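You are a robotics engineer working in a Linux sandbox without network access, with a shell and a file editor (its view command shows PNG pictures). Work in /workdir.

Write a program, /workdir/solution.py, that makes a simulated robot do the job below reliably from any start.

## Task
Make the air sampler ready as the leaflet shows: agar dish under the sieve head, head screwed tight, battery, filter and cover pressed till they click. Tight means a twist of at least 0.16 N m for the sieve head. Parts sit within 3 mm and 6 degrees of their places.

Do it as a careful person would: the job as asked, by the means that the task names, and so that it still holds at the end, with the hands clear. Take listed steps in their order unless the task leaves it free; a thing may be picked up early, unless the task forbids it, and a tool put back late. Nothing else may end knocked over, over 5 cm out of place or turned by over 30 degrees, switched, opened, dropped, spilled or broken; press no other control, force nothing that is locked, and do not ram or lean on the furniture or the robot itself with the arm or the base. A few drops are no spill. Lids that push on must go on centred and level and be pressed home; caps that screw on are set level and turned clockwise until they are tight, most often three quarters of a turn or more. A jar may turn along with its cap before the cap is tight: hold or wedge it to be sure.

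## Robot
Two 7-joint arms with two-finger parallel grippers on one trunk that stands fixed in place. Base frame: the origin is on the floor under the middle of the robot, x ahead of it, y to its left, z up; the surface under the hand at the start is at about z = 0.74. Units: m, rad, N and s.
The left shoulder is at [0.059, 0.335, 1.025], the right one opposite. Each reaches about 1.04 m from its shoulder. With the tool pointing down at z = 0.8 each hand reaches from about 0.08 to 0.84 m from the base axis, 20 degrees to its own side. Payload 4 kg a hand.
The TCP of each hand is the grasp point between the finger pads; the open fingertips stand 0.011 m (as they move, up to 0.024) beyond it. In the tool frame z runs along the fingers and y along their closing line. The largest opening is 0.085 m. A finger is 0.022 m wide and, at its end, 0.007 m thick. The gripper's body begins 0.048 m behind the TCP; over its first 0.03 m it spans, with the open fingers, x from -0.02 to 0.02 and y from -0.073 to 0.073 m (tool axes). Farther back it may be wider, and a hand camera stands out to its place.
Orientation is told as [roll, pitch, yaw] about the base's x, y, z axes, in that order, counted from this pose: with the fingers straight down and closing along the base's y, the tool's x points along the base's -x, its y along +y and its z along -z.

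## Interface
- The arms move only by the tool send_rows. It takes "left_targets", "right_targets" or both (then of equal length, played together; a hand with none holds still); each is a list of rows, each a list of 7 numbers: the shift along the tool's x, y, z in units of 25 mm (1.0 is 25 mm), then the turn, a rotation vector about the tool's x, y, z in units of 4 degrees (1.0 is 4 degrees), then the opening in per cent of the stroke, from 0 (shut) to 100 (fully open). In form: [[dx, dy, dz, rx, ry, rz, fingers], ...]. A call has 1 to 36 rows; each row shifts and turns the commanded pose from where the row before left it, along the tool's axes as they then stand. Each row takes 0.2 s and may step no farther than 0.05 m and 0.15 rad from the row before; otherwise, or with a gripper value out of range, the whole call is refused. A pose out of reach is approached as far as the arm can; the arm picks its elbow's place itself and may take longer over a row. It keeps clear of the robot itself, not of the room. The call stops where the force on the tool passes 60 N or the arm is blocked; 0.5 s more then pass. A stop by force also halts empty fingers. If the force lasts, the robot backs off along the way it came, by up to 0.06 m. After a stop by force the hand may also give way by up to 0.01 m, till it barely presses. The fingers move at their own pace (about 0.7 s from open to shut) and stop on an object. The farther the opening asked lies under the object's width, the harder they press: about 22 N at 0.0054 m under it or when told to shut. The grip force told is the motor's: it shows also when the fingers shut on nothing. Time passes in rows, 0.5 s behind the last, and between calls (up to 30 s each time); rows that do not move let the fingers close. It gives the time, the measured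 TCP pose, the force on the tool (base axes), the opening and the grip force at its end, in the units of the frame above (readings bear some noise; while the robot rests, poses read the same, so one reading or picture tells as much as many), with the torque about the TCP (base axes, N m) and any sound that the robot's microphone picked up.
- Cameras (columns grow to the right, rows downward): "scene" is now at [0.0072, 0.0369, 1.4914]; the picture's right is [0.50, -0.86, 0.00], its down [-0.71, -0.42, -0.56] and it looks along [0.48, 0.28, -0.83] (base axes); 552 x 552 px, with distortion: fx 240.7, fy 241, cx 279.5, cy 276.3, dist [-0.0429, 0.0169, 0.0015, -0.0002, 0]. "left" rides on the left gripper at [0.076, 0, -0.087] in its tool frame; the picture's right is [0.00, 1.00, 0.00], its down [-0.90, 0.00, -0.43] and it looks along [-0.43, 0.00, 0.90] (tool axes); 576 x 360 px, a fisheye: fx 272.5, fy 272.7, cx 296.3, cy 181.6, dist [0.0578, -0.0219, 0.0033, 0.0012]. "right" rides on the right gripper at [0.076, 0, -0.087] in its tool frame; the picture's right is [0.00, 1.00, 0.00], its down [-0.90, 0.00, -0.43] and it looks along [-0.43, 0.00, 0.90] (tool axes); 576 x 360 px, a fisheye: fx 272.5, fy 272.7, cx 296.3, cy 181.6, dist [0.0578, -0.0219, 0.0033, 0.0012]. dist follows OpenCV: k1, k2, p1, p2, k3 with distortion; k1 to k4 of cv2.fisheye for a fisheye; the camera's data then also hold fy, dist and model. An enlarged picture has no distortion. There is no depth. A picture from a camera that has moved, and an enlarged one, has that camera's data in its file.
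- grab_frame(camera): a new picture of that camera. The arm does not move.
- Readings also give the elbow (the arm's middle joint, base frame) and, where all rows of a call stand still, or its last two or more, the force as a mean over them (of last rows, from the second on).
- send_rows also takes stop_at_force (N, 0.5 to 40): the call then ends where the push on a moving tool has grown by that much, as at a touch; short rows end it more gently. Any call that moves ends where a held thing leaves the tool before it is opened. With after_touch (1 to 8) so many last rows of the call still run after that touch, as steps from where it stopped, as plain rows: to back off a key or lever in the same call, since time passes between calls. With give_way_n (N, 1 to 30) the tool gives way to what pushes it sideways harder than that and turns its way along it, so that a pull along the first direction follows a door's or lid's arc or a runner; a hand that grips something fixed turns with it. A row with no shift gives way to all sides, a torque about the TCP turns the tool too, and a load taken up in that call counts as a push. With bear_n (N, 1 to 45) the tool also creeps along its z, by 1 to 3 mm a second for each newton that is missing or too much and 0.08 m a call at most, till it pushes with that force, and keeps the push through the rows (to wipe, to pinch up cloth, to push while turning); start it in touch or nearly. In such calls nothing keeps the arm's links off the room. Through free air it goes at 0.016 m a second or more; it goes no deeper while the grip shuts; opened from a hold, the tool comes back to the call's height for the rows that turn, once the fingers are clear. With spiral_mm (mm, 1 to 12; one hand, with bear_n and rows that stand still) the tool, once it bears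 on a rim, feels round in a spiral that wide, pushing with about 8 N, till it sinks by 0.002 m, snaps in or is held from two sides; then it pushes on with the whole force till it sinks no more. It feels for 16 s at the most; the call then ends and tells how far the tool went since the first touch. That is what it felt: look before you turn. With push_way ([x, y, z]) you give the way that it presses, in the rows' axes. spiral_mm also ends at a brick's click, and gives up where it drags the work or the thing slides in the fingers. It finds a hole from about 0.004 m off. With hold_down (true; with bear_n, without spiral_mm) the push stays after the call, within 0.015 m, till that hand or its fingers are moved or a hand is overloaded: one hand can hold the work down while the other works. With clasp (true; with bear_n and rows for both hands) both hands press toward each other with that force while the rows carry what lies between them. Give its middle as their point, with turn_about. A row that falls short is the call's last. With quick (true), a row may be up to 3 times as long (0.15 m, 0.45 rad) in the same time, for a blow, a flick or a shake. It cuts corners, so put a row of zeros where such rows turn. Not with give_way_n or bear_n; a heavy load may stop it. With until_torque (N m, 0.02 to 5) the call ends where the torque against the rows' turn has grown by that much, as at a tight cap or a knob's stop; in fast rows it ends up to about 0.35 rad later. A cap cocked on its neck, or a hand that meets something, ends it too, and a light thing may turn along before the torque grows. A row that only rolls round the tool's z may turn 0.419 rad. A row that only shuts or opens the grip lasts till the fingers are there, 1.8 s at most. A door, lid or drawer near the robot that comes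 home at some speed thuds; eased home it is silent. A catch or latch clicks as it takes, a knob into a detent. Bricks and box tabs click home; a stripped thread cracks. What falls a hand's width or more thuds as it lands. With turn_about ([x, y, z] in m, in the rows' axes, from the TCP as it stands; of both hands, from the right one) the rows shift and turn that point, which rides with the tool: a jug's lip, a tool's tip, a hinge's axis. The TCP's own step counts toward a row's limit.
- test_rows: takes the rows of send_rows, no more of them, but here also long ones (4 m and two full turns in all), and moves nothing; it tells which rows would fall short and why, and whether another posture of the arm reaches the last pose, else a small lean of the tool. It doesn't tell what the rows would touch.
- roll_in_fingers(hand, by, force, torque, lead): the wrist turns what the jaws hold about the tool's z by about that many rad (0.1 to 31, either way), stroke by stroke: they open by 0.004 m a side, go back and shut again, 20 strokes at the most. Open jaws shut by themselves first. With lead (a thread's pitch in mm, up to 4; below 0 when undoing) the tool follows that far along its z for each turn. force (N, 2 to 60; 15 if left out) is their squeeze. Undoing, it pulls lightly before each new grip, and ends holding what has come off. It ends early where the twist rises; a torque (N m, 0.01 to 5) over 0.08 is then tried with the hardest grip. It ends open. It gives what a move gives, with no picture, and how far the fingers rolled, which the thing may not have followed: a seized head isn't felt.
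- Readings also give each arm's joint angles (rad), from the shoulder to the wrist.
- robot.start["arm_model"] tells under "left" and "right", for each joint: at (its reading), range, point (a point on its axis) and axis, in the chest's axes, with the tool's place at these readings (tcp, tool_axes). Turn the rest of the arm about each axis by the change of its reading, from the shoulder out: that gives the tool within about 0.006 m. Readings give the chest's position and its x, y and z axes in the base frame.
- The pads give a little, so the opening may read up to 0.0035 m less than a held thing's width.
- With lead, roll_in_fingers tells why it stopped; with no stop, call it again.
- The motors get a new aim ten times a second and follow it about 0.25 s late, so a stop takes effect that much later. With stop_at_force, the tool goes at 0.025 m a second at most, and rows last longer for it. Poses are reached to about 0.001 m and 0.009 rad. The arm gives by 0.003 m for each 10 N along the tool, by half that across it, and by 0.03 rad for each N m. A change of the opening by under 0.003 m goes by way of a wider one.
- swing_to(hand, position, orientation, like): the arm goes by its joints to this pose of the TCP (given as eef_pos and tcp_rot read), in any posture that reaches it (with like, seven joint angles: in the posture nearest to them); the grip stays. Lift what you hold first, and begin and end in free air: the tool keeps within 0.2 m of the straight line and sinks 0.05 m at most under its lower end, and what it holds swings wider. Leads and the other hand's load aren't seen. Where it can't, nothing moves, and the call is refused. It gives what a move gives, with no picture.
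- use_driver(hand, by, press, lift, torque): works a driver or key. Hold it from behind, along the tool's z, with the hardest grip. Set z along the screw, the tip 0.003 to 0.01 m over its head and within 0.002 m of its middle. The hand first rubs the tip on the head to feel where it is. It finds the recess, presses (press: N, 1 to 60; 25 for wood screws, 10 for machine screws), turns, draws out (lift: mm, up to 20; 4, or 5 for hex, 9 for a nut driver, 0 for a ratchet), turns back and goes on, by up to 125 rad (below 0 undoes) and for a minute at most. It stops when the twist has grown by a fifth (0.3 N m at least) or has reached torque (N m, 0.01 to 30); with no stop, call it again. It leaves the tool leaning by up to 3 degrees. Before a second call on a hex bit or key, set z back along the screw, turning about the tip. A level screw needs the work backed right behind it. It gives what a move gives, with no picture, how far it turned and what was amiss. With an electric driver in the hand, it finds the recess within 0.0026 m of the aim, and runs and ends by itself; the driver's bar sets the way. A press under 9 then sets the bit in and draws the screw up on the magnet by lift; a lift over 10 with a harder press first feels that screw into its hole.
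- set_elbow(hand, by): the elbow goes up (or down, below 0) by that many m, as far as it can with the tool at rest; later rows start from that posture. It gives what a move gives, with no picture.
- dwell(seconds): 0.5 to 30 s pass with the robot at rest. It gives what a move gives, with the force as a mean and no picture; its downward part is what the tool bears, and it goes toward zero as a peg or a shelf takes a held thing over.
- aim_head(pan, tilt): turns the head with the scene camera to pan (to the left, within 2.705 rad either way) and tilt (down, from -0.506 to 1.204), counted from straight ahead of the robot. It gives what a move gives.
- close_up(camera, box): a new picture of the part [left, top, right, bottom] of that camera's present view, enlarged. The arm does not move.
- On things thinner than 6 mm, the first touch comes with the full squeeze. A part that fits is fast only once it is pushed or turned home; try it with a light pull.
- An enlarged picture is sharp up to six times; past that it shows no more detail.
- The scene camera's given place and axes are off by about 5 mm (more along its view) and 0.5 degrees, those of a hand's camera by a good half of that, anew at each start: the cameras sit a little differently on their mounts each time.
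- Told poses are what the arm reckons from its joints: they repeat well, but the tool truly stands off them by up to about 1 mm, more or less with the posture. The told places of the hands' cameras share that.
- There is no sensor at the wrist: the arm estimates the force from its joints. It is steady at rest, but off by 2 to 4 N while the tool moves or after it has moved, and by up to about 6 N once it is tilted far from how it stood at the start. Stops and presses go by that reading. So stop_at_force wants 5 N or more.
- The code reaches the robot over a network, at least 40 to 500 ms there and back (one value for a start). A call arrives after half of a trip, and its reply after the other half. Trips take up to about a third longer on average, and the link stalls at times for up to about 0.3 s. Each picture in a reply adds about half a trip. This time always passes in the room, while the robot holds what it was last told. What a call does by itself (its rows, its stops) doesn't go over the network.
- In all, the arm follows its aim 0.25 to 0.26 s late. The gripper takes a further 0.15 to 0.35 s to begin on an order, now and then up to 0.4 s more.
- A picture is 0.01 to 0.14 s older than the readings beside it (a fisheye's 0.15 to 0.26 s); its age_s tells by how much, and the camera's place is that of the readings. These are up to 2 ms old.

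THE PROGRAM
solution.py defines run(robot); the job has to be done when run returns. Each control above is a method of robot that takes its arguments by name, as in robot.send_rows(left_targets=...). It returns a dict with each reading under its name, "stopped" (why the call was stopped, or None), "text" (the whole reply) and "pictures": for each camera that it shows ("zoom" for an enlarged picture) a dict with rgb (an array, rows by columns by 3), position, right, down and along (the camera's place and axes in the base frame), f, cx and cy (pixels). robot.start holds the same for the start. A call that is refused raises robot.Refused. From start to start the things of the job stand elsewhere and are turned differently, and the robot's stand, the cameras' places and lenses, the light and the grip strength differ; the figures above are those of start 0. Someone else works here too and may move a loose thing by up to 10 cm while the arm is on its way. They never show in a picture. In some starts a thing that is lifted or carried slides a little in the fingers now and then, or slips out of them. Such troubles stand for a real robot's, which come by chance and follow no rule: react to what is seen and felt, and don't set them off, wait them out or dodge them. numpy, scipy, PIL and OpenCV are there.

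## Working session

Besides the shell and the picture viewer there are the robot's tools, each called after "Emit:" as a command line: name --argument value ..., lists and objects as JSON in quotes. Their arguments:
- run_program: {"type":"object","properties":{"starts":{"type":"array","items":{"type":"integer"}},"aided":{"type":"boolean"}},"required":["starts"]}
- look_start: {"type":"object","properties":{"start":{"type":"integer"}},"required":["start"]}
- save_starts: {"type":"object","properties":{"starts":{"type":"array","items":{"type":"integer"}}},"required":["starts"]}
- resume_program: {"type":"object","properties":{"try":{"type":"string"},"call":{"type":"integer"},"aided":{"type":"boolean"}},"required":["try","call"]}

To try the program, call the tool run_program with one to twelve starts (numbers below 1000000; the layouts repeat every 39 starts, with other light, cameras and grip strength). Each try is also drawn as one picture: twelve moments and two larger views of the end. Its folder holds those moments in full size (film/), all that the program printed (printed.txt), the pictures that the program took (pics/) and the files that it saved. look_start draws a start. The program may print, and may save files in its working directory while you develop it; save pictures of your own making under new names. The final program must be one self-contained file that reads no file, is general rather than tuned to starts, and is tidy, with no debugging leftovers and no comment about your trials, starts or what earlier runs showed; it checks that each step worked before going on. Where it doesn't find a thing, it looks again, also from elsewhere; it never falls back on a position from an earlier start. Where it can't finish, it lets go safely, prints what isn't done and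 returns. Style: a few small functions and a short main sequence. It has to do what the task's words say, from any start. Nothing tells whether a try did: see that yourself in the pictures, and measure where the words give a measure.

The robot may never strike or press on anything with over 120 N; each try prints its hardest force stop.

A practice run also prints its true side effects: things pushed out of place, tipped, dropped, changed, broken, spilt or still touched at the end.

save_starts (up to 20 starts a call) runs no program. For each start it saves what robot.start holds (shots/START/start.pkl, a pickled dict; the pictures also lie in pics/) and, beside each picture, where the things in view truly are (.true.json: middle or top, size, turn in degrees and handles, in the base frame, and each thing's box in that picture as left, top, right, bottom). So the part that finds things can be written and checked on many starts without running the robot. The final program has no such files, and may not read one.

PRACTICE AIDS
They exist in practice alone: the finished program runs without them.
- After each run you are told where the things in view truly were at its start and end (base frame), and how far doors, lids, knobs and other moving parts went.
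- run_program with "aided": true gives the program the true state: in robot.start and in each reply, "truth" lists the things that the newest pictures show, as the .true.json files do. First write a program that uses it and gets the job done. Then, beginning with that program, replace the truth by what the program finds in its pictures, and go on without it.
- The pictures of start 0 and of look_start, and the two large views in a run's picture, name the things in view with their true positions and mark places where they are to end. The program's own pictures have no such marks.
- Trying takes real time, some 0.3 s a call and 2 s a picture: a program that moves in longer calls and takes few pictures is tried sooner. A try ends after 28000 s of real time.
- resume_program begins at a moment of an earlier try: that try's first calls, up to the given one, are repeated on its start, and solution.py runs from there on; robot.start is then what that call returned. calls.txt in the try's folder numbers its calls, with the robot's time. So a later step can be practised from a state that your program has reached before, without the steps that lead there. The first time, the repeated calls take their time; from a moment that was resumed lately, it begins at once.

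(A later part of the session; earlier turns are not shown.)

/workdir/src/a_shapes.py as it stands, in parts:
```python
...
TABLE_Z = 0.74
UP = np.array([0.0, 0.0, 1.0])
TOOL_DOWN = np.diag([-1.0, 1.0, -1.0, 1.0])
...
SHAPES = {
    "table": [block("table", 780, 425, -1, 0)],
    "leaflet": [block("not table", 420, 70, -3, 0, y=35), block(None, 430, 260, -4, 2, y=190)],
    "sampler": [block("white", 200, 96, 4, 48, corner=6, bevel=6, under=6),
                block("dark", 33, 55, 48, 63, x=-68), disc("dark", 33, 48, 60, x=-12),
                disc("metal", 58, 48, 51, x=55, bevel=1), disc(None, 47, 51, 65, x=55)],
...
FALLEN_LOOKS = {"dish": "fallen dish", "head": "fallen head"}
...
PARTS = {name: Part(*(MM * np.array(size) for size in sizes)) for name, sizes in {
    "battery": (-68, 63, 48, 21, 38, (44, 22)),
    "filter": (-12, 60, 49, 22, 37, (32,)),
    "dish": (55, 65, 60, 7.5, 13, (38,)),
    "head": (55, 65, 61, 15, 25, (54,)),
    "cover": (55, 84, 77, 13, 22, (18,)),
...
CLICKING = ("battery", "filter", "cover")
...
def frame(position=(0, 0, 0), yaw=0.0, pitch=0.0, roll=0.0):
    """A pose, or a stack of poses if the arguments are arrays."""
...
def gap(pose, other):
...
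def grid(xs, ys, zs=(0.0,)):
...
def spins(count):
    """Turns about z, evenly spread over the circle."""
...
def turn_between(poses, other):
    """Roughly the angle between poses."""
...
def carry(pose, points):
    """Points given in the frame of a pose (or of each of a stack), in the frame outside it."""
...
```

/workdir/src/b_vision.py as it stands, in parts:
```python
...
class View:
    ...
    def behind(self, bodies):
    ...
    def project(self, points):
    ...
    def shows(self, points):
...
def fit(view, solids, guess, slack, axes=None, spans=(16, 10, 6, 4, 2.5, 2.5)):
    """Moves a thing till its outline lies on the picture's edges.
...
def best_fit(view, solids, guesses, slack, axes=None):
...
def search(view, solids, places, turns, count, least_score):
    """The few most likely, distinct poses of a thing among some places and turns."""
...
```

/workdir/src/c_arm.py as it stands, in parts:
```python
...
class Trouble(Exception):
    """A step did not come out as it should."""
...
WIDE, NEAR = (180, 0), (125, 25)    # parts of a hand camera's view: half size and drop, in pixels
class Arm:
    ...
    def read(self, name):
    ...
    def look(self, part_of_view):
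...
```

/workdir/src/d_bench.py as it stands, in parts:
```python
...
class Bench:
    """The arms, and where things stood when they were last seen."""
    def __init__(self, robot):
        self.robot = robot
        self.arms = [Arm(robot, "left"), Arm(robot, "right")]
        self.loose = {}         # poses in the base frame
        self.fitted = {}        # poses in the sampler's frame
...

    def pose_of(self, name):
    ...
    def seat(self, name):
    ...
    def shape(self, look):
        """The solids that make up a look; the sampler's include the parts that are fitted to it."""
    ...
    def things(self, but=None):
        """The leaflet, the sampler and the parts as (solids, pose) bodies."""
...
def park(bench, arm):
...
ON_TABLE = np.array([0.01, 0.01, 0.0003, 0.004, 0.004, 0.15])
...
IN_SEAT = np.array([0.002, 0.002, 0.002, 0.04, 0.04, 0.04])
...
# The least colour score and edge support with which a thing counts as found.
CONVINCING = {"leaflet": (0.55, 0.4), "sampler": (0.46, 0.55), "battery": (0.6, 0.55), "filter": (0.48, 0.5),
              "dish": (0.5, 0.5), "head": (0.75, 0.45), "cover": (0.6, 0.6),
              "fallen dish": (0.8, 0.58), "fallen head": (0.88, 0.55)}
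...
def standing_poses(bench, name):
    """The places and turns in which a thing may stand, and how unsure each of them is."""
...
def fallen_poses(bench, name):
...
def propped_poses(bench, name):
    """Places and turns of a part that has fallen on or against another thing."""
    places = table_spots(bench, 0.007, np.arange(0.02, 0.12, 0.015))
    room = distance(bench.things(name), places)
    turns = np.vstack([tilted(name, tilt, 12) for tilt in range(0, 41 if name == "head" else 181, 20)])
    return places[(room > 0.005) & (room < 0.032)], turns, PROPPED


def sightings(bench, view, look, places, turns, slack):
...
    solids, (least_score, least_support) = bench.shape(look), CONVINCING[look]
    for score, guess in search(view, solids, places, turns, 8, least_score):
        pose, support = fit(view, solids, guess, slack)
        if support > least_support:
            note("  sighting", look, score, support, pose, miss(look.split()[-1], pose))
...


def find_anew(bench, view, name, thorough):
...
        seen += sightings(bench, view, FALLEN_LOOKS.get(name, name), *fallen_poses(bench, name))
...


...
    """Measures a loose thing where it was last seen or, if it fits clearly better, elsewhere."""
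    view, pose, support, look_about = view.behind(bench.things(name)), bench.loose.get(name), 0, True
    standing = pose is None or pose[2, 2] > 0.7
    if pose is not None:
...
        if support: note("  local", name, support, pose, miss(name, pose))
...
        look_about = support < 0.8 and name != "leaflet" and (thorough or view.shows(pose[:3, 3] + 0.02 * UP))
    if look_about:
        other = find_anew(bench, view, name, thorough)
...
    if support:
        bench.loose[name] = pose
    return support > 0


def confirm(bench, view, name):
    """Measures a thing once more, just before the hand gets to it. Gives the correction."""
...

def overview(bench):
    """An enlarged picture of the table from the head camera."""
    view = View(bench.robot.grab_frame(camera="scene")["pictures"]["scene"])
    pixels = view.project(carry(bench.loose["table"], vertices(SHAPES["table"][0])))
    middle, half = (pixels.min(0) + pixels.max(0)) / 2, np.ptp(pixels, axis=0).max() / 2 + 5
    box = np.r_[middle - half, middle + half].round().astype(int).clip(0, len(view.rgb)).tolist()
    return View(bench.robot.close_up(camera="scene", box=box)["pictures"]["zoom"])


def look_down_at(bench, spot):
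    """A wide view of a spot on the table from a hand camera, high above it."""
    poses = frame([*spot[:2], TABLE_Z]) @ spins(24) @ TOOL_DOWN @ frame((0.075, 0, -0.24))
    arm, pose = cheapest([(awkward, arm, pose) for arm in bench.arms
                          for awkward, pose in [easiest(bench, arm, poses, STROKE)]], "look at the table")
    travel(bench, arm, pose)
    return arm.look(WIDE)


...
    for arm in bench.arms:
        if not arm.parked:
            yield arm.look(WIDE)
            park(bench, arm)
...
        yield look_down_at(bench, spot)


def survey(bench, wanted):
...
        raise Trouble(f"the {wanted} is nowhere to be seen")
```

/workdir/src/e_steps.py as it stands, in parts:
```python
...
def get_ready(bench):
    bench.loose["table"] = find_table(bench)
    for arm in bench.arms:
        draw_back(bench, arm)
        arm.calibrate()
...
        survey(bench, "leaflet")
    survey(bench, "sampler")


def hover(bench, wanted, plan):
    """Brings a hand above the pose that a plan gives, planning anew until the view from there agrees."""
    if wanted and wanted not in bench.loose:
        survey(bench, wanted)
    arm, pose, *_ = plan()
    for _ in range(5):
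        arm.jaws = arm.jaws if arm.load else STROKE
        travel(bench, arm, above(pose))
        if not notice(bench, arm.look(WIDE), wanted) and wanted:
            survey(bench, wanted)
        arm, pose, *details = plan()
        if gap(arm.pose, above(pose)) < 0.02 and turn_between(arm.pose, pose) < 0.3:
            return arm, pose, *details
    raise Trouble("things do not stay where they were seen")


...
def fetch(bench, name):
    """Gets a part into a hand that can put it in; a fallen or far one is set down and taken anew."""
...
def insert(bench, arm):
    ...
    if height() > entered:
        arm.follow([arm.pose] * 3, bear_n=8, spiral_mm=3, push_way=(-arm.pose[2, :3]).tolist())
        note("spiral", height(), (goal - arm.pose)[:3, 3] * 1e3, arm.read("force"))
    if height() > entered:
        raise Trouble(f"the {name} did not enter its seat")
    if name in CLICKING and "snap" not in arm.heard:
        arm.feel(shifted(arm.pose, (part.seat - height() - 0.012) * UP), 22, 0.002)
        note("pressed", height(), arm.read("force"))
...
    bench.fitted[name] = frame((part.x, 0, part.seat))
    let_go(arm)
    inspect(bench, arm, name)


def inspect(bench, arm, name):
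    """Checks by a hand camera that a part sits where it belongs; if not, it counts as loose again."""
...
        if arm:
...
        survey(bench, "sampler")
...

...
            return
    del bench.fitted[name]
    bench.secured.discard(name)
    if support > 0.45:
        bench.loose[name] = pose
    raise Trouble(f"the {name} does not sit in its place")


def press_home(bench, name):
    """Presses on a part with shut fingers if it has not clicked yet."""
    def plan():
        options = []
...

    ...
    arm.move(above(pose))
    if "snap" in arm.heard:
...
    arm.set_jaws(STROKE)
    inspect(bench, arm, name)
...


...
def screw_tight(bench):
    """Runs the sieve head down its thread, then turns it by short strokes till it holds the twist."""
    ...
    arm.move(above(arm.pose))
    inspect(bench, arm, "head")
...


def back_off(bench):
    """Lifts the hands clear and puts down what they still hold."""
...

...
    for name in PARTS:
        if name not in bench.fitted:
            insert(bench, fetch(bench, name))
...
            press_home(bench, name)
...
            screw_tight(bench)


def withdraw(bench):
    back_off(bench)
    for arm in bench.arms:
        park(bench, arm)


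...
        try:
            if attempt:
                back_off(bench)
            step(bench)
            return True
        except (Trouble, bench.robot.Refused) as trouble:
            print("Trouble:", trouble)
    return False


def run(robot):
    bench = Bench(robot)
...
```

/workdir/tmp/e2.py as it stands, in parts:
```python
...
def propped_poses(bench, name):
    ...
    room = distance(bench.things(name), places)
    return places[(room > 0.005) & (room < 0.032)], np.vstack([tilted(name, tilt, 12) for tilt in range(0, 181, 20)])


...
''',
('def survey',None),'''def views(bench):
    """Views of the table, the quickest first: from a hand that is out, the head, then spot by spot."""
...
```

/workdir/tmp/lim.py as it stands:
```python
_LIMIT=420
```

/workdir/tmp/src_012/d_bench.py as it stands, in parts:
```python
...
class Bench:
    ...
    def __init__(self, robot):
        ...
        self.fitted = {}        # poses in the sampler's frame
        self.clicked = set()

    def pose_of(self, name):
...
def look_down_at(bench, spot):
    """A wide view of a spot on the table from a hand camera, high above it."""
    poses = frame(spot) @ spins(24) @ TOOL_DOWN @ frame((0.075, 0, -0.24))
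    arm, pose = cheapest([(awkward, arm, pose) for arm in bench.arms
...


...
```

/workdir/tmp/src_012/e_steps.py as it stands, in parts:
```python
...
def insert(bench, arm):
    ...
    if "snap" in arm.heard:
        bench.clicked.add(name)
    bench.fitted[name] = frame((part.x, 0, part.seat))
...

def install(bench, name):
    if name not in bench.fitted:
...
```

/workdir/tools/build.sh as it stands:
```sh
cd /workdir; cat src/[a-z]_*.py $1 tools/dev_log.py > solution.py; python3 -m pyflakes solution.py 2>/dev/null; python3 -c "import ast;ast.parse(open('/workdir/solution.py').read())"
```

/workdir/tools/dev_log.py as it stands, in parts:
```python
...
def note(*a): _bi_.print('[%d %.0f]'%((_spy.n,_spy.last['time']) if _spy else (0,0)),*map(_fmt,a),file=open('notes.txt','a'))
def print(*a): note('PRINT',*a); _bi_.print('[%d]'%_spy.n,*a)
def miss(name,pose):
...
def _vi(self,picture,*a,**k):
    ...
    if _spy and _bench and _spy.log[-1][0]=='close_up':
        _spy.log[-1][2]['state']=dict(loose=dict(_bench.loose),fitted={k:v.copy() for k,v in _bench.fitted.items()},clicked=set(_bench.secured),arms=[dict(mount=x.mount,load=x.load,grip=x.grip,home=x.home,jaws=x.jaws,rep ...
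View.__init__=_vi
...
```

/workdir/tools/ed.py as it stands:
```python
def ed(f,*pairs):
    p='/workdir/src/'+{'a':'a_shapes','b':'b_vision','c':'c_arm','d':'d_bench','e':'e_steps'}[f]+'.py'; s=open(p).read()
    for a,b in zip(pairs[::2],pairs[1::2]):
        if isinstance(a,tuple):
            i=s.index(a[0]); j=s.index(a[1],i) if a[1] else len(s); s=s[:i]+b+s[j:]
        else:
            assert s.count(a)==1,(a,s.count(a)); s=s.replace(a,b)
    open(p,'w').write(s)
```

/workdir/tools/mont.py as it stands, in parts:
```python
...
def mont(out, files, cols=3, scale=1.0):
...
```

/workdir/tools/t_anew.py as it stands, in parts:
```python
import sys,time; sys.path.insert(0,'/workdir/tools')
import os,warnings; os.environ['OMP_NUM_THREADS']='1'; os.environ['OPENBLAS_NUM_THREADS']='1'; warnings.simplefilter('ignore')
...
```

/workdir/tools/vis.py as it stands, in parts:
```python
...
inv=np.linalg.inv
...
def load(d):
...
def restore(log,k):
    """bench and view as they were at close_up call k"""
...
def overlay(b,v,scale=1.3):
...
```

```bash
cd /workdir && cat > tmp/e1.py <<'EOF'
import sys; sys.path.insert(0,'/workdir/tools')
from ed import ed
ed('d',
'        self.clicked = set()\n','        self.secured = set()    # parts that have clicked or are screwed tight\n',
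('def sightings(','def overview('),
'''def sightings(bench, view, look, places, turns, slack):
    """The convincing poses among some places and turns."""
    solids, (least_score, least_support) = bench.shape(look), CONVINCING[look]
    for score, guess in search(view, solids, places, turns, 8, least_score):
        pose, support = fit(view, solids, guess, slack)
        if support > least_support:
            note("  sighting", look, score, support, pose, miss(look.split()[-1], pose))
            yield Sighting(pose, support, score + support + 0.05 * pose[2, 2])


def find_anew(bench, view, name, thorough):
    """The best sighting of a thing anywhere in a view: standing, fallen or propped on another."""
    seen = [Sighting(None, 0, 0), *sightings(bench, view, name, *standing_poses(bench, name))]
    if name in PARTS and (name != "head" or thorough and view.is_close):
        seen += sightings(bench, view, FALLEN_LOOKS.get(name, name), *fallen_poses(bench, name))
    if name in PARTS and thorough and view.is_close and max(sighting.support for sighting in seen) < 0.8:
        seen += [sighting for sighting in sightings(bench, view, name, *propped_poses(bench, name))
                 if sighting.support > 0.72]
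    return max(seen, key=lambda sighting: sighting.merit)


def locate(bench, view, name, thorough=True, least_support=0.5):
    """Measures a loose thing where it was last seen or, if it fits clearly better, elsewhere."""
    view, pose, support, look_about = view.behind(bench.things(name)), bench.loose.get(name), 0, True
    standing = pose is None or pose[2, 2] > 0.7
    if pose is not None:
        pose, support = fit(view, bench.shape(name if standing else FALLEN_LOOKS.get(name, name)), pose, ON_TABLE)
        if support: note("  local", name, support, pose, miss(name, pose))
        support *= support > least_support
        look_about = support < 0.8 and name != "leaflet" and (thorough or view.shows(pose[:3, 3] + 0.02 * UP))
    if look_about:
        other = find_anew(bench, view, name, thorough)
        if other.support > support + 0.1 * standing:
            pose, support = other.pose, other.support
    if support:
        bench.loose[name] = pose
    return support > 0


def confirm(bench, view, name):
    """Measures a thing once more, just before the hand gets to it. Gives the correction."""
    before = bench.loose[name]
    seen = locate(bench, view, name, least_support=0.38)
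    if not seen or gap(before, bench.loose[name]) > 0.006 or turn_between(before, bench.loose[name]) > 0.2:
        raise Trouble(f"the {name} is no longer where it was")
    return bench.loose[name] @ inv(before)


def notice(bench, view, wanted):
    """Brings the places of the loose things in a view up to date. Gives whether the wanted one shows."""
    in_use = [*bench.fitted, *(arm.load for arm in bench.arms)]
    names = [name for name in ("leaflet", "sampler", *PARTS)
             if name not in in_use and (view.is_close or name == wanted or name not in bench.loose)]
    return wanted in [name for name in names if locate(bench, view, name, name == wanted)]


''',
('def views(bench):',None),
'''def close_views(bench, wanted):
    """Views from the hands: from where they are, where the head sees a thing, then spot by spot."""
    for arm in bench.arms:
        if not arm.parked:
            yield arm.look(WIDE)
            park(bench, arm)
    if notice(bench, overview(bench), wanted):
        yield look_down_at(bench, bench.loose[wanted][:3, 3])
    for spot in carry(bench.loose["table"], grid([0, -0.25, 0.25], [-0.08, 0.04])):
        yield look_down_at(bench, spot)


def survey(bench, wanted):
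    if not any(notice(bench, view, wanted) for view in close_views(bench, wanted)):
        raise Trouble(f"the {wanted} is nowhere to be seen")
''',
'''for tilt in range(0, 181, 20)])''','''for tilt in range(0, 41 if name == "head" else 181, 20)])''',
'''    poses = frame(spot) @ spins(24) @ TOOL_DOWN''','''    poses = frame([*spot[:2], TABLE_Z]) @ spins(24) @ TOOL_DOWN''',
'''# The least colour score and edge''','''Sighting = namedtuple("Sighting", "pose support merit")
# The least colour score and edge''')
ed('e',
('    survey(bench, "leaflet")','\n\ndef hover'),
'''    if not notice(bench, overview(bench), "leaflet"):
        survey(bench, "leaflet")
    survey(bench, "sampler")
''',
('def inspect(','    del bench.fitted[name]'),
'''def inspect(bench, arm, name):
    """Checks by a hand camera that a part sits where it belongs; if not, it counts as loose again."""
    def looks():
        if arm:
            yield arm.look(NEAR)
        yield look_down_at(bench, bench.seat(name)[:3, 3])
        survey(bench, "sampler")
        yield look_down_at(bench, bench.seat(name)[:3, 3])

    room = 0.006 if name in CLICKING and name not in bench.secured else 0.003
    for view in looks():
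        seen = locate(bench, view, "sampler")
        pose, support = fit(view.behind(bench.things(name)), SHAPES[name], bench.pose_of(name), IN_SEAT)
        note("  inspect", name, seen, support, inv(bench.pose_of(name)) @ pose, miss(name, pose))
        if seen and support > 0.45 and gap(pose, bench.pose_of(name)) < room and pose[2, 2] > np.cos(np.radians(5)):
            return
''',
'''    inspect(bench, arm, "head")
''','''    inspect(bench, arm, "head")
    bench.secured |= {"dish", "head"}
''',
('def install(',None),
'''def assemble(bench):
    """Fits and secures the parts in their order, going on from what is done already."""
    if "dish" in bench.fitted and "head" not in bench.fitted:
        inspect(bench, None, "dish")
    for name in PARTS:
        if name not in bench.fitted:
            insert(bench, fetch(bench, name))
        if name in CLICKING and name not in bench.secured:
            press_home(bench, name)
        if name == "head" and name not in bench.secured:
            screw_tight(bench)


def withdraw(bench):
    back_off(bench)
    for arm in bench.arms:
        park(bench, arm)


def persevere(step, bench, attempts):
    """Does a step, backing off and taking it up again after a trouble. Gives whether it got done."""
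    for attempt in range(attempts):
        try:
            if attempt:
                back_off(bench)
            step(bench)
            return True
        except (Trouble, bench.robot.Refused) as trouble:
            print("Trouble:", trouble)
    return False


def run(robot):
    bench = Bench(robot)
    if persevere(get_ready, bench, 4):
        persevere(assemble, bench, 20)
    if not persevere(withdraw, bench, 3):
        print("The hands could not be taken clear.")
    undone = [name for name in PARTS if name not in bench.secured]
    print("Not fitted and secured: " + ", ".join(undone) if undone else "The air sampler is ready.")
''')
p='/workdir/src/e_steps.py'; s=open(p).read().replace('bench.clicked','bench.secured'); s=s.replace('''    if "snap" in arm.heard:
        bench.secured.add(name)
    bench.fitted''','''    if name in CLICKING and "snap" in arm.heard:
        bench.secured.add(name)
    bench.fitted'''); open(p,'w').write(s)
p='/workdir/tools/dev_log.py'; s=open(p).read().replace('_bench.clicked','_bench.secured'); open(p,'w').write(s)
EOF
python3 tmp/e1.py; sh tools/build.sh tmp/lim.py; time python3 tools/t_anew.py battery,dish,head 019_17 020_17
```

```text
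multiprocessing.pool.RemoteTraceback: 
"""
Traceback (most recent call last):
  File "/workdir/tools/t_anew.py", line 14, in job
    w=v.behind(b.things(name)); su,p=find_anew(b,w,name,True)
                                ^^^^
ValueError: too many values to unpack (expected 2)
"""

The above exception was the direct cause of the following exception:

Traceback (most recent call last):
  File "/workdir/tools/t_anew.py", line 23, in <module>
    R=sum(Pool(2).map(job,sys.argv[2:],1),[])
          ~~~~~~~~~~~^^^^^^^^^^^^^^^^^^^^
ValueError: too many values to unpack (expected 2)

real	0m2.174s
user	0m3.037s
sys	0m0.307s
```

```bash
cd /workdir && sed -i 's/su,p=find_anew(b,w,name,True)/p,su,_=find_anew(b,w,name,True)/' tools/t_anew.py; time python3 tools/t_anew.py battery,dish,head 019_17 020_17 015_2 015_5
```

```text
battery ok 26
battery missed 15 019_17:94rt111 019_17:95rt111 019_17:102rt111 019_17:107rt111 019_17:108rt111 019_17:117rt111 019_17:118rt111 019_17:125rt111 019_17:126rt111 019_17:133rt111 019_17:134rt111 019_17:141rt111 019_17:142rt111 019_17:149rt111 019_17:150rt111
battery FAR 3 019_17:92rt111v(0.78) 019_17:103rt111v(0.61) 019_17:105rt111v(0.72)
battery TILT 7 019_17:98st111v(0.67) 019_17:111st111v(0.72) 019_17:121st111v(0.72) 019_17:129st111v(0.72) 019_17:137st111v(0.72) 019_17:145st111v(0.72) 019_17:153st111v(0.72)
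dish ok 23
dish missed 9 019_17:18lt180 019_17:22lNt180 019_17:32lNt180 019_17:42lNt180 019_17:65lNt180 019_17:77rt180 019_17:105rt180 020_17:17lt0 020_17:19lt0
head ok 34
head missed 11 019_17:38lt0 019_17:48lt0 019_17:57lt0 019_17:105rt0 020_17:27lNt180 020_17:35lNt180 020_17:98lt90 020_17:100lNt90 020_17:106lt90 020_17:108lNt90 015_2:38lt0
head FAR 6 019_17:79rNt0(0.94) 019_17:102rt0(0.72) 019_17:117rt0(0.78) 019_17:118rt0(0.82) 019_17:134rt0(0.76) 015_2:36lNt0(0.74)
head TILT 6 020_17:17lt180v(0.58) 020_17:26lt180v(0.67) 020_17:37lt180v(0.48) 020_17:47lt180v(0.54) 020_17:86lNt180v(0.67) 015_2:17lt0v(0.66)
real	2m26.390s
user	4m20.229s
sys	0m2.994s
```

```bash
cd /workdir && cat > tmp/e1.py <<'EOF'
import sys; sys.path.insert(0,'/workdir/tools')
from ed import ed
ed('d','''for tilt in range(0, 41 if name == "head" else 181, 20)])''','''for tilt in range(0, 181, 20)])''',
('    if name in PARTS and (name != "head" or','        seen += [sighting for'),
'''    if name in COLOURFUL or name in PARTS and thorough and view.is_close:
        seen += sightings(bench, view, FALLEN_LOOKS.get(name, name), *fallen_poses(bench, name))
    if name in COLOURFUL and thorough and view.is_close and max(sighting.support for sighting in seen) < 0.8:
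''')
ed('a','CLICKING = ("battery", "filter", "cover")\n','CLICKING = ("battery", "filter", "cover")\nCOLOURFUL = ("battery", "filter", "dish", "cover")\n')
EOF
python3 tmp/e1.py; cd tools; cat > t_prop.py <<'EOF'
import warnings,time; warnings.simplefilter('ignore')
from vis import *
log=load('019_start17'); ims=[]
for k in (92,94,102,103,105,107,117,125):
    b,a,v=restore(log,k); b.loose['dish']=frame([.565,.105,.755],pitch=np.pi); print('--',k); t=time.time()
    s=find_anew(b,v.behind(b.things('battery')),'battery',True); print('%.1f s'%(time.time()-t),s.support,miss('battery',s.pose))
    if s.support: b.loose['battery']=s.pose
    px=v.project(np.array([.54,.12,.76]))*2; im=overlay(b,v,2); x,y=px.astype(int).clip(140); ims.append(im[y-140:y+140,x-140:x+140])
mont('/workdir/tmp/a.png',ims,4)
EOF
python3 t_prop.py | cut -c1-130
```

```text
-- 92
  sighting battery 0.768 0.716 <532.9 135.8 790.7 | 65.6 0.0 0.0> MISS [-0.1 11.8  6.4] tilt 111
  sighting battery 0.75 0.778 <552.1 113.9 751.2 | -174.8 90.0 32.9> MISS [-3.4  1.6 -7.8] tilt 111
  sighting battery 0.717 0.559 <518.1 130.5 790.7 | 154.0 0.0 -0.0> MISS [-14.9   6.5   6.3] tilt 111
  sighting battery 0.89 0.559 <533.1 139.7 754.0 | -117.4 27.7 -3.0> MISS [-4.2  4.7 17.4] tilt 111
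  sighting battery 0.88 0.612 <552.7 115.6 751.0 | 151.8 64.3 -2.7> MISS [-0.9  1.4  2.9] tilt 111
  sighting battery 0.871 0.577 <525.2 118.4 806.9 | 63.9 -26.4 -3.4> MISS [-1.5  3.8 25.2] tilt 111
  sighting battery 0.846 0.818 <549.4 116.8 778.5 | 153.3 -53.5 0.6> MISS [-1.9  1.7  4.4] tilt 111
  sighting battery 0.842 0.622 <534.3 138.2 792.9 | -114.4 -33.3 -3.0> MISS [-5.7  2.1 12.7] tilt 111
  sighting battery 0.827 0.657 <514.0 134.8 741.5 | -24.8 41.7 1.9> MISS [-4.   3.   1.4] tilt 111
2.5 s 0.8181818181818182 MISS [-1.9  1.7  4.4] tilt 111
-- 94
  sighting battery 0.838 0.554 <540.8 122.3 784.2 | 149.8 0.9 5.6> MISS [ 6.9 -4.  -0. ] tilt 111
  sighting battery 0.835 0.59 <527.5 132.0 797.4 | 150.9 10.7 6.1> MISS [-2.7  3.4 13.6] tilt 111
  sighting battery 0.824 0.72 <514.5 134.6 753.5 | -25.2 71.4 0.9> MISS [3.1 0.  2.6] tilt 111
  sighting battery 0.817 0.558 <552.0 116.6 777.8 | 159.4 -21.6 -5.9> MISS [11.2 -1.7 -4.7] tilt 111
  sighting battery 0.793 0.83 <557.4 113.1 775.1 | 150.6 -59.5 2.5> MISS [ 4.9 -1.2  3.2] tilt 111
2.8 s 0.8300970873786407 MISS [ 4.9 -1.2  3.2] tilt 111
-- 102
  sighting battery 0.878 0.692 <547.5 116.9 776.2 | 149.4 -23.7 5.0> MISS [ 4.7 -3.9 -5.9] tilt 111
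  sighting battery 0.866 0.838 <554.2 113.6 771.7 | -26.4 62.0 179.7> MISS [ 1.1 -0.6  0.8] tilt 111
  sighting battery 0.829 0.561 <511.0 135.5 765.5 | 172.4 83.8 -159.9> MISS [ 0.3 -0.3  3.9] tilt 111
  sighting battery 0.791 0.554 <556.6 111.3 759.5 | 179.4 85.6 27.1> MISS [ 1.3 -0.9  2.2] tilt 111
  sighting battery 0.772 0.597 <530.0 122.6 787.4 | -25.2 -10.2 1.3> MISS [ 1.3 -2.7  3.4] tilt 111
  sighting battery 0.749 0.747 <516.3 120.8 775.4 | -117.6 -4.2 48.8> MISS [ -0.4 -13.1  -0.3] tilt 111
2.7 s 0.8379629629629629 MISS [ 1.1 -0.6  0.8] tilt 111
-- 103
  sighting battery 0.646 0.607 <515.9 121.7 740.0 | 62.3 0.0 0.0> MISS [-17.1  -2.3   6.3] tilt 111
  sighting battery 0.877 0.701 <547.2 116.5 776.1 | 149.4 -23.7 5.0> MISS [ 4.4 -4.2 -6. ] tilt 111
  sighting battery 0.86 0.827 <553.9 113.2 771.6 | -26.8 62.0 179.4> MISS [ 0.8 -0.9  0.7] tilt 111
  sighting battery 0.824 0.552 <510.6 135.3 765.9 | 172.3 83.5 -159.9> MISS [-0.2 -0.5  4.2] tilt 111
  sighting battery 0.779 0.589 <528.9 122.5 788.0 | -25.1 -10.6 1.7> MISS [ 0.4 -2.8  4.1] tilt 111
  sighting battery 0.765 0.569 <525.6 124.8 738.9 | 150.8 -6.4 4.6> MISS [-3.9  1.2  5.1] tilt 111
2.8 s 0.8271028037383178 MISS [ 0.8 -0.9  0.7] tilt 111
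-- 105
  sighting battery 0.605 0.607 <521.6 133.9 740.0 | 153.6 0.0 -0.0> MISS [-11.4   9.9   6.4] tilt 111
  sighting battery 0.712 0.72 <552.7 111.5 751.2 | -94.4 90.0 113.5> MISS [-2.6 -0.6 -7.8] tilt 111
  sighting battery 0.89 0.573 <538.3 134.8 752.6 | -120.8 16.1 2.6> MISS [ 0.7  5.4 17.9] tilt 111
  sighting battery 0.843 0.615 <517.1 135.1 781.8 | -22.7 -45.2 -5.0> MISS [-0.2  2.2  5. ] tilt 111
  sighting battery 0.839 0.985 <554.8 114.9 768.4 | -27.4 67.3 178.6> MISS [ 0.8  1.2 -0.3] tilt 111
  sighting battery 0.824 0.629 <528.6 123.2 800.4 | 58.6 -22.1 -1.3> MISS [ 1.1  7.  18. ] tilt 111
  sighting battery 0.818 0.638 <539.0 141.2 800.1 | -122.1 -38.2 2.1> MISS [-1.5  3.5 21.2] tilt 111
  sighting battery 0.817 0.63 <514.7 131.9 741.5 | -32.7 40.7 -10.2> MISS [-2.2  2.9  1.4] tilt 111
2.2 s 0.9851851851851852 MISS [ 0.8  1.2 -0.3] tilt 111
-- 107
  sighting battery 0.823 0.583 <528.4 132.2 796.8 | 151.1 9.3 5.6> MISS [-2.2  4.1 12.9] tilt 111
  sighting battery 0.806 0.711 <515.2 135.4 752.8 | -24.2 71.9 2.1> MISS [3.8 0.7 1.7] tilt 111
  sighting battery 0.774 0.584 <551.8 116.8 776.9 | 151.6 -22.3 1.8> MISS [10.  -3.4 -5.6] tilt 111
  sighting battery 0.772 0.561 <532.1 123.5 735.8 | 149.4 -8.8 5.6> MISS [ 3.7 -0.4  1.7] tilt 111
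  sighting battery 0.768 0.559 <558.0 112.6 763.3 | 178.3 82.3 27.0> MISS [3.  0.8 7.4] tilt 111
  sighting battery 0.759 0.556 <526.8 130.1 771.7 | 158.1 65.6 -172.5> MISS [13.8 -5.5  2.3] tilt 111
2.9 s 0 
-- 117
  sighting battery 0.875 0.695 <547.5 116.6 776.4 | 149.0 -24.0 5.3> MISS [ 4.5 -4.2 -5.6] tilt 111
  sighting battery 0.873 0.848 <553.9 113.3 772.3 | -28.4 62.1 178.1> MISS [ 0.8 -0.8  1.4] tilt 111
  sighting battery 0.828 0.56 <510.7 135.5 766.4 | 175.0 83.2 -157.1> MISS [-0.1 -0.4  4.6] tilt 111
  sighting battery 0.789 0.57 <556.7 110.8 759.6 | -174.1 85.6 33.8> MISS [ 1.3 -1.3  2.3] tilt 111
  sighting battery 0.756 0.596 <530.1 122.5 787.7 | -25.4 -9.8 1.2> MISS [ 1.2 -2.8  3.7] tilt 111
  sighting battery 0.738 0.684 <546.5 112.7 728.6 | 152.0 11.4 4.5> MISS [10.1 -7.2 -5.6] tilt 111
  sighting battery 0.737 0.553 <551.9 113.6 764.0 | 167.6 78.8 15.9> MISS [-3.   1.5  9.8] tilt 111
2.7 s 0.847926267281106 MISS [ 0.8 -0.8  1.4] tilt 111
-- 125
  sighting battery 0.882 0.68 <547.4 117.1 776.9 | 148.1 -23.4 6.3> MISS [ 4.5 -4.  -5.2] tilt 111
  sighting battery 0.865 0.843 <553.8 113.9 773.0 | -28.6 61.5 177.9> MISS [ 0.8 -0.3  1.9] tilt 111
  sighting battery 0.809 0.688 <516.4 121.1 775.2 | -117.7 -5.1 49.6> MISS [ -0.2 -13.2  -0.1] tilt 111
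  sighting battery 0.777 0.603 <531.5 123.1 786.7 | -26.5 -9.7 -0.6> MISS [ 2.1 -3.   2.7] tilt 111
  sighting battery 0.745 0.569 <553.9 112.6 762.5 | 178.2 81.5 26.7> MISS [-1.2  0.7  6.8] tilt 111
2.7 s 0.8425925925925926 MISS [ 0.8 -0.3  1.9] tilt 111
```

View /workdir/tmp/a.png

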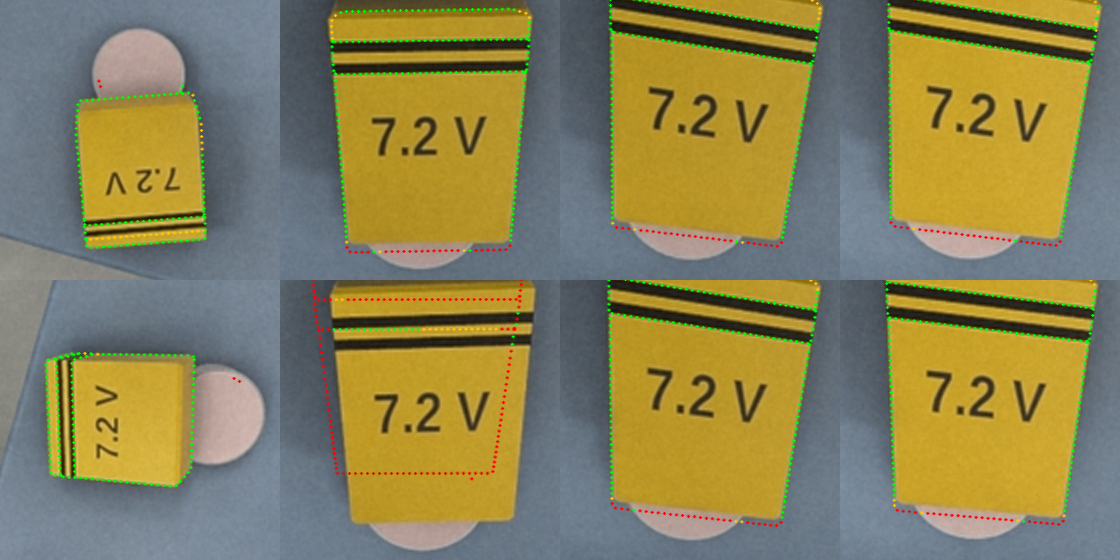

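```bash
cd /workdir && cat > tmp/e1.py <<'EOF'
import sys; sys.path.insert(0,'/workdir/tools')
from ed import ed
ed('d','''        pose, support = fit(view, solids, guess, slack)
        if support > least''','''        pose, support = best_fit(view, solids, [guess, fit(view, solids, guess, slack)[0]], slack)
        if support > least''')
EOF
python3 tmp/e1.py; cd tools; python3 t_prop.py | grep -v sighting | grep -v '^--'
```

```text
2.7 s 0.8174603174603174 MISS [-3.   2.4 -7.8] tilt 111
5.9 s 0.8300970873786407 MISS [ 4.9 -1.2  3.2] tilt 111
5.9 s 0.8379629629629629 MISS [ 1.1 -0.6  0.8] tilt 111
5.8 s 0.8271028037383178 MISS [ 0.8 -0.9  0.7] tilt 111
2.7 s 0.8445945945945946 MISS [-2.7 -0.5 -7.8] tilt 111
6.2 s 0.7227722772277227 MISS [3.6 0.8 1.7] tilt 111
6.0 s 0.847926267281106 MISS [ 0.8 -0.8  1.4] tilt 111
6.2 s 0.8425925925925926 MISS [ 0.8 -0.3  1.9] tilt 111
```

```bash
cd /workdir && cat > tmp/e1.py <<'EOF'
import sys; sys.path.insert(0,'/workdir/tools')
from ed import ed
ed('d','best_fit(view, solids, [guess, fit(view, solids, guess, slack)[0]], slack)','fit(view, solids, guess, slack)')
EOF
python3 tmp/e1.py; sh tools/build.sh tmp/lim.py
```

```text
(no output)
```

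Emit:
run_program --starts '[12,14,15,16,17,18,19,40,46,56]' --aided true

```text
start 12: the program ran to its end; ended at 363 s after 166 calls; force stops 0; side effects: none; picture: runs/021_start12/film.png
truly, at the start (base frame, m): air sampler middle [0.433, 0.366, 0.772], turned -126.0 degrees; agar dish middle [0.496, 0.103, 0.747], turned 59.0 degrees; battery pack middle [0.29, 0.27, 0.765], turned 167.0 degrees; exhaust filter middle [0.491, 0.545, 0.764], turned -173.0 degrees; sieve head middle [0.414, 0.059, 0.756], turned -173.0 degrees; dust cover middle [0.325, 0.133, 0.753], turned -38.0 degrees; leaflet middle [0.614, 0.305, 0.887], turned -89.0 degrees
truly, at the end (base frame, m): air sampler middle [0.433, 0.366, 0.772], turned -126.0 degrees; agar dish middle [0.401, 0.321, 0.807], turned 62.0 degrees; battery pack middle [0.473, 0.421, 0.814], turned -126.0 degrees; exhaust filter middle [0.44, 0.376, 0.814], turned -169.0 degrees; sieve head middle [0.4, 0.321, 0.808], turned -170.0 degrees; dust cover middle [0.4, 0.321, 0.831], turned -37.0 degrees; tin middle [0.178, 0.83, 0.748], turned -90.0 degrees; logger middle [0.108, 0.905, 0.748], turned -6.0 degrees; desiccant middle [0.248, 0.9, 0.748], turned 7.0 degrees
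[166] The air sampler is ready.

start 14: the program ran to its end; ended at 349 s after 176 calls; force stops 0; side effects: none; picture: runs/021_start14/film.png
truly, at the start (base frame, m): air sampler middle [0.319, 0.406, 0.772], turned -91.0 degrees; agar dish middle [0.3, 0.1, 0.747], turned 77.0 degrees; battery pack middle [0.276, 0.579, 0.765], turned 173.0 degrees; exhaust filter middle [0.462, 0.636, 0.764], turned -136.0 degrees; sieve head middle [0.341, 0.229, 0.756], turned -57.0 degrees; dust cover middle [0.433, 0.088, 0.753], turned -111.0 degrees; leaflet middle [0.553, 0.323, 0.887], turned -90.0 degrees
truly, at the end (base frame, m): air sampler middle [0.319, 0.406, 0.772], turned -91.0 degrees; agar dish middle [0.318, 0.351, 0.807], turned 95.0 degrees; battery pack middle [0.32, 0.474, 0.813], turned -91.0 degrees; exhaust filter middle [0.319, 0.418, 0.814], turned -100.0 degrees; sieve head middle [0.319, 0.351, 0.808], turned -67.0 degrees; dust cover middle [0.319, 0.351, 0.831], turned -161.0 degrees; tin middle [0.128, 0.83, 0.748], turned -90.0 degrees; logger middle [0.058, 0.905, 0.748], turned -6.0 degrees; desiccant middle [0.198, 0.9, 0.748], turned 7.0 degrees
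truly, parts that move: sample box right back ear turns from 90 (shut) to 0 (open) degrees: 0 at the start, 0 to 0 on the way, 0 at the end; sample box right lid wing turns from 90 (shut) to 0 (open) degrees: 0 at the start, 0 to 0 on the way, 0 at the end; sample box right side turns from 90 (shut) to 0 (open) degrees: 0 at the start, 0 to 0 on the way, 0 at the end
[176] The air sampler is ready.

start 15: the program ran to its end; ended at 356 s after 181 calls; force stops 0; side effects: none; picture: runs/021_start15/film.png
truly, at the start (base frame, m): air sampler middle [0.513, -0.146, 0.772], turned 152.0 degrees; agar dish middle [0.497, -0.354, 0.747], turned -101.0 degrees; battery pack middle [0.653, 0.022, 0.765], turned -120.0 degrees; exhaust filter middle [0.708, 0.046, 0.764], turned 122.0 degrees; sieve head middle [0.572, -0.006, 0.756], turned -178.0 degrees; dust cover middle [0.342, -0.183, 0.753], turned -173.0 degrees; leaflet middle [0.775, -0.161, 0.887], turned -135.0 degrees
truly, at the end (base frame, m): air sampler middle [0.513, -0.146, 0.772], turned 152.0 degrees; agar dish middle [0.465, -0.12, 0.807], turned -98.0 degrees; battery pack middle [0.573, -0.178, 0.813], turned 152.0 degrees; exhaust filter middle [0.523, -0.152, 0.814], turned 123.0 degrees; sieve head middle [0.464, -0.12, 0.808], turned -174.0 degrees; dust cover middle [0.464, -0.12, 0.831], turned -172.0 degrees
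[181] The air sampler is ready.

start 16: the program ran to its end; ended at 443 s after 198 calls; force stops 0; side effects: none; picture: runs/021_start16/film.png
truly, at the start (base frame, m): air sampler middle [0.607, -0.023, 0.772], turned -70.0 degrees; agar dish middle [0.537, -0.175, 0.747], turned -166.0 degrees; battery pack middle [0.693, 0.09, 0.765], turned -38.0 degrees; exhaust filter middle [0.737, 0.182, 0.764], turned -81.0 degrees; sieve head middle [0.484, -0.279, 0.756], turned 82.0 degrees; dust cover middle [0.411, -0.084, 0.753], turned 17.0 degrees; leaflet middle [0.759, -0.179, 0.887], turned -135.0 degrees
truly, at the end (base frame, m): air sampler middle [0.607, -0.023, 0.772], turned -70.0 degrees; agar dish middle [0.626, -0.075, 0.807], turned -165.0 degrees; battery pack middle [0.583, 0.041, 0.813], turned -70.0 degrees; exhaust filter middle [0.603, -0.012, 0.814], turned -81.0 degrees; sieve head middle [0.626, -0.075, 0.808], turned 102.0 degrees; dust cover middle [0.626, -0.075, 0.831], turned 7.0 degrees
[198] The air sampler is ready.

start 17: the program ran to its end; ended at 557 s after 279 calls; force stops 0; side effects: none; picture: runs/021_start17/film.png
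truly, at the start (base frame, m): air sampler middle [0.685, 0.055, 0.772], turned 62.0 degrees; agar dish middle [0.315, -0.118, 0.747], turned -80.0 degrees; battery pack middle [0.664, 0.24, 0.765], turned 29.0 degrees; exhaust filter middle [0.461, 0.035, 0.764], turned -103.0 degrees; sieve head middle [0.492, -0.172, 0.756], turned 83.0 degrees; dust cover middle [0.355, -0.205, 0.753], turned -12.0 degrees; leaflet middle [0.724, -0.144, 0.887], turned -135.0 degrees
truly, at the end (base frame, m): air sampler middle [0.764, 0.113, 0.772], turned 62.0 degrees; agar dish middle [0.79, 0.161, 0.807], turned -110.0 degrees; battery pack middle [0.732, 0.052, 0.814], turned 63.0 degrees; exhaust filter middle [0.758, 0.102, 0.814], turned -101.0 degrees; sieve head middle [0.789, 0.162, 0.808], turned 133.0 degrees; dust cover middle [0.789, 0.162, 0.831], turned 27.0 degrees
[27] Trouble: stopped in row 7 (left hand): the held thing left the tool; the commanded pose is now the measured one
[38] Trouble: stopped in row 7 (left hand): the held thing left the tool; the commanded pose is now the measured one
[64] Trouble: stopped in row 7 (left hand): the held thing left the tool; the commanded pose is now the measured one
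[231] Trouble: no hand has room to put the cover in
[247] Trouble: stopped in row 12 (left hand): the held thing left the tool; the commanded pose is now the measured one
[279] The air sampler is ready.

start 18: the program ran to its end; ended at 527 s after 250 calls; force stops 0; side effects: none; picture: runs/021_start18/film.png
truly, at the start (base frame, m): air sampler middle [0.45, 0.28, 0.772], turned -23.0 degrees; agar dish middle [0.495, 0.036, 0.747], turned -87.0 degrees; battery pack middle [0.346, 0.455, 0.765], turned -119.0 degrees; exhaust filter middle [0.469, 0.57, 0.764], turned -85.0 degrees; sieve head middle [0.486, 0.117, 0.756], turned -140.0 degrees; dust cover middle [0.368, 0.017, 0.753], turned 47.0 degrees; leaflet middle [0.652, 0.305, 0.887], turned -87.0 degrees
truly, at the end (base frame, m): air sampler middle [0.45, 0.28, 0.772], turned -23.0 degrees; agar dish middle [0.501, 0.259, 0.807], turned -59.0 degrees; battery pack middle [0.387, 0.306, 0.815], turned 157.0 degrees; exhaust filter middle [0.439, 0.285, 0.814], turned 31.0 degrees; sieve head middle [0.501, 0.259, 0.808], turned -129.0 degrees; dust cover middle [0.501, 0.259, 0.831], turned 45.0 degrees; tin middle [0.228, 0.83, 0.748], turned -90.0 degrees; logger middle [0.158, 0.905, 0.748], turned -6.0 degrees
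truly, parts that move: sample box right lid wing turns from 90 (shut) to 0 (open) degrees: 0 at the start, 0 to 0 on the way, 0 at the end; sample box right back ear turns from 90 (shut) to 0 (open) degrees: 0 at the start, 0 to 0 on the way, 0 at the end
[45] Trouble: stopped in row 10 (left hand): the held thing left the tool; the commanded pose is now the measured one
[64] Trouble: stopped in row 6 (left hand): the held thing left the tool; the commanded pose is now the measured one
[87] Trouble: stopped in row 6 (left hand): the held thing left the tool; the commanded pose is now the measured one
[227] Trouble: stopped in row 9 (left hand): the held thing left the tool; the commanded pose is now the measured one
[250] The air sampler is ready.

start 19: the program ran to its end; ended at 450 s after 206 calls; force stops 0; side effects: none; picture: runs/021_start19/film.png
truly, at the start (base frame, m): air sampler middle [0.755, 0.242, 0.772], turned 139.0 degrees; agar dish middle [0.445, -0.074, 0.747], turned 69.0 degrees; battery pack middle [0.57, 0.011, 0.765], turned 96.0 degrees; exhaust filter middle [0.704, 0.107, 0.764], turned 120.0 degrees; sieve head middle [0.66, 0.163, 0.756], turned -124.0 degrees; dust cover middle [0.336, -0.033, 0.753], turned 62.0 degrees; leaflet middle [0.709, -0.088, 0.887], turned -134.0 degrees
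truly, at the end (base frame, m): air sampler middle [0.755, 0.242, 0.772], turned 139.0 degrees; agar dish middle [0.714, 0.278, 0.807], turned 58.0 degrees; battery pack middle [0.807, 0.197, 0.814], turned 139.0 degrees; exhaust filter middle [0.764, 0.234, 0.814], turned 133.0 degrees; sieve head middle [0.714, 0.278, 0.808], turned -123.0 degrees; dust cover middle [0.714, 0.278, 0.831], turned 55.0 degrees
[27] Trouble: stopped in row 9 (left hand): the held thing left the tool; the commanded pose is now the measured one
[176] Trouble: stopped in row 11 (left hand): the held thing left the tool; the commanded pose is now the measured one
[206] The air sampler is ready.

start 40: the program ran to its end; ended at 857 s after 419 calls; force stops 0; side effects: none; picture: runs/021_start40/film.png
truly, at the start (base frame, m): air sampler middle [0.364, 0.406, 0.772], turned -69.0 degrees; agar dish middle [0.226, 0.614, 0.747], turned -118.0 degrees; battery pack middle [0.391, 0.601, 0.765], turned -9.0 degrees; exhaust filter middle [0.474, 0.642, 0.764], turned 86.0 degrees; sieve head middle [0.426, 0.218, 0.756], turned 77.0 degrees; dust cover middle [0.295, 0.236, 0.753], turned -110.0 degrees; leaflet middle [0.566, 0.392, 0.887], turned -91.0 degrees
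truly, at the end (base frame, m): air sampler middle [0.364, 0.406, 0.772], turned -69.0 degrees; agar dish middle [0.226, 0.614, 0.747], turned -118.0 degrees; battery pack middle [0.34, 0.47, 0.814], turned -69.0 degrees; exhaust filter middle [0.47, 0.84, 0.756], turned 22.0 degrees; sieve head middle [0.426, 0.218, 0.756], turned 77.0 degrees; dust cover middle [0.295, 0.236, 0.753], turned -110.0 degrees; tin middle [0.128, 0.93, 0.748], turned -90.0 degrees
[46] Trouble: stopped in row 2 (left hand): the held thing left the tool; the commanded pose is now the measured one
[56] Trouble: stopped in row 6 (left hand): the held thing left the tool; the commanded pose is now the measured one
[76] Trouble: the filter is nowhere to be seen
[96] Trouble: the filter is nowhere to be seen
[116] Trouble: the filter is nowhere to be seen
[136] Trouble: the filter is nowhere to be seen
[156] Trouble: the filter is nowhere to be seen
[176] Trouble: the filter is nowhere to be seen
[196] Trouble: the filter is nowhere to be seen
[216] Trouble: the filter is nowhere to be seen
[236] Trouble: the filter is nowhere to be seen
[256] Trouble: the filter is nowhere to be seen
[276] Trouble: the filter is nowhere to be seen
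[296] Trouble: the filter is nowhere to be seen
[316] Trouble: the filter is nowhere to be seen
[336] Trouble: the filter is nowhere to be seen
[356] Trouble: the filter is nowhere to be seen
[376] Trouble: the filter is nowhere to be seen
[396] Trouble: the filter is nowhere to be seen
[416] Trouble: the filter is nowhere to be seen
[419] Not fitted and secured: filter, dish, head, cover

start 46: the program ran to its end; ended at 444 s after 182 calls; force stops 0; side effects: none; picture: runs/021_start46/film.png
truly, at the start (base frame, m): air sampler middle [0.597, -0.102, 0.772], turned 90.0 degrees; agar dish middle [0.384, -0.198, 0.747], turned 163.0 degrees; battery pack middle [0.703, 0.067, 0.765], turned 133.0 degrees; exhaust filter middle [0.732, 0.034, 0.764], turned -133.0 degrees; sieve head middle [0.458, -0.221, 0.756], turned 44.0 degrees; dust cover middle [0.384, -0.321, 0.753], turned -63.0 degrees; leaflet middle [0.771, -0.209, 0.887], turned -130.0 degrees
truly, at the end (base frame, m): air sampler middle [0.597, -0.102, 0.772], turned 90.0 degrees; agar dish middle [0.597, -0.047, 0.807], turned 165.0 degrees; battery pack middle [0.597, -0.17, 0.814], turned 90.0 degrees; exhaust filter middle [0.597, -0.114, 0.814], turned -144.0 degrees; sieve head middle [0.597, -0.047, 0.808], turned 5.0 degrees; dust cover middle [0.597, -0.047, 0.831], turned -60.0 degrees
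[182] The air sampler is ready.

start 56: the program ran to its end; ended at 343 s after 166 calls; force stops 0; side effects: none; picture: runs/021_start56/film.png
truly, at the start (base frame, m): air sampler middle [0.685, 0.055, 0.772], turned 62.0 degrees; agar dish middle [0.315, -0.118, 0.747], turned -80.0 degrees; battery pack middle [0.664, 0.24, 0.765], turned 29.0 degrees; exhaust filter middle [0.461, 0.035, 0.764], turned -103.0 degrees; sieve head middle [0.492, -0.172, 0.756], turned 83.0 degrees; dust cover middle [0.355, -0.205, 0.753], turned -12.0 degrees; leaflet middle [0.724, -0.144, 0.887], turned -135.0 degrees
truly, at the end (base frame, m): air sampler middle [0.685, 0.055, 0.772], turned 62.0 degrees; agar dish middle [0.711, 0.103, 0.807], turned -76.0 degrees; battery pack middle [0.652, -0.005, 0.813], turned 62.0 degrees; exhaust filter middle [0.679, 0.045, 0.814], turned -157.0 degrees; sieve head middle [0.711, 0.104, 0.808], turned 90.0 degrees; dust cover middle [0.711, 0.104, 0.831], turned 51.0 degrees
[166] The air sampler is ready.
```

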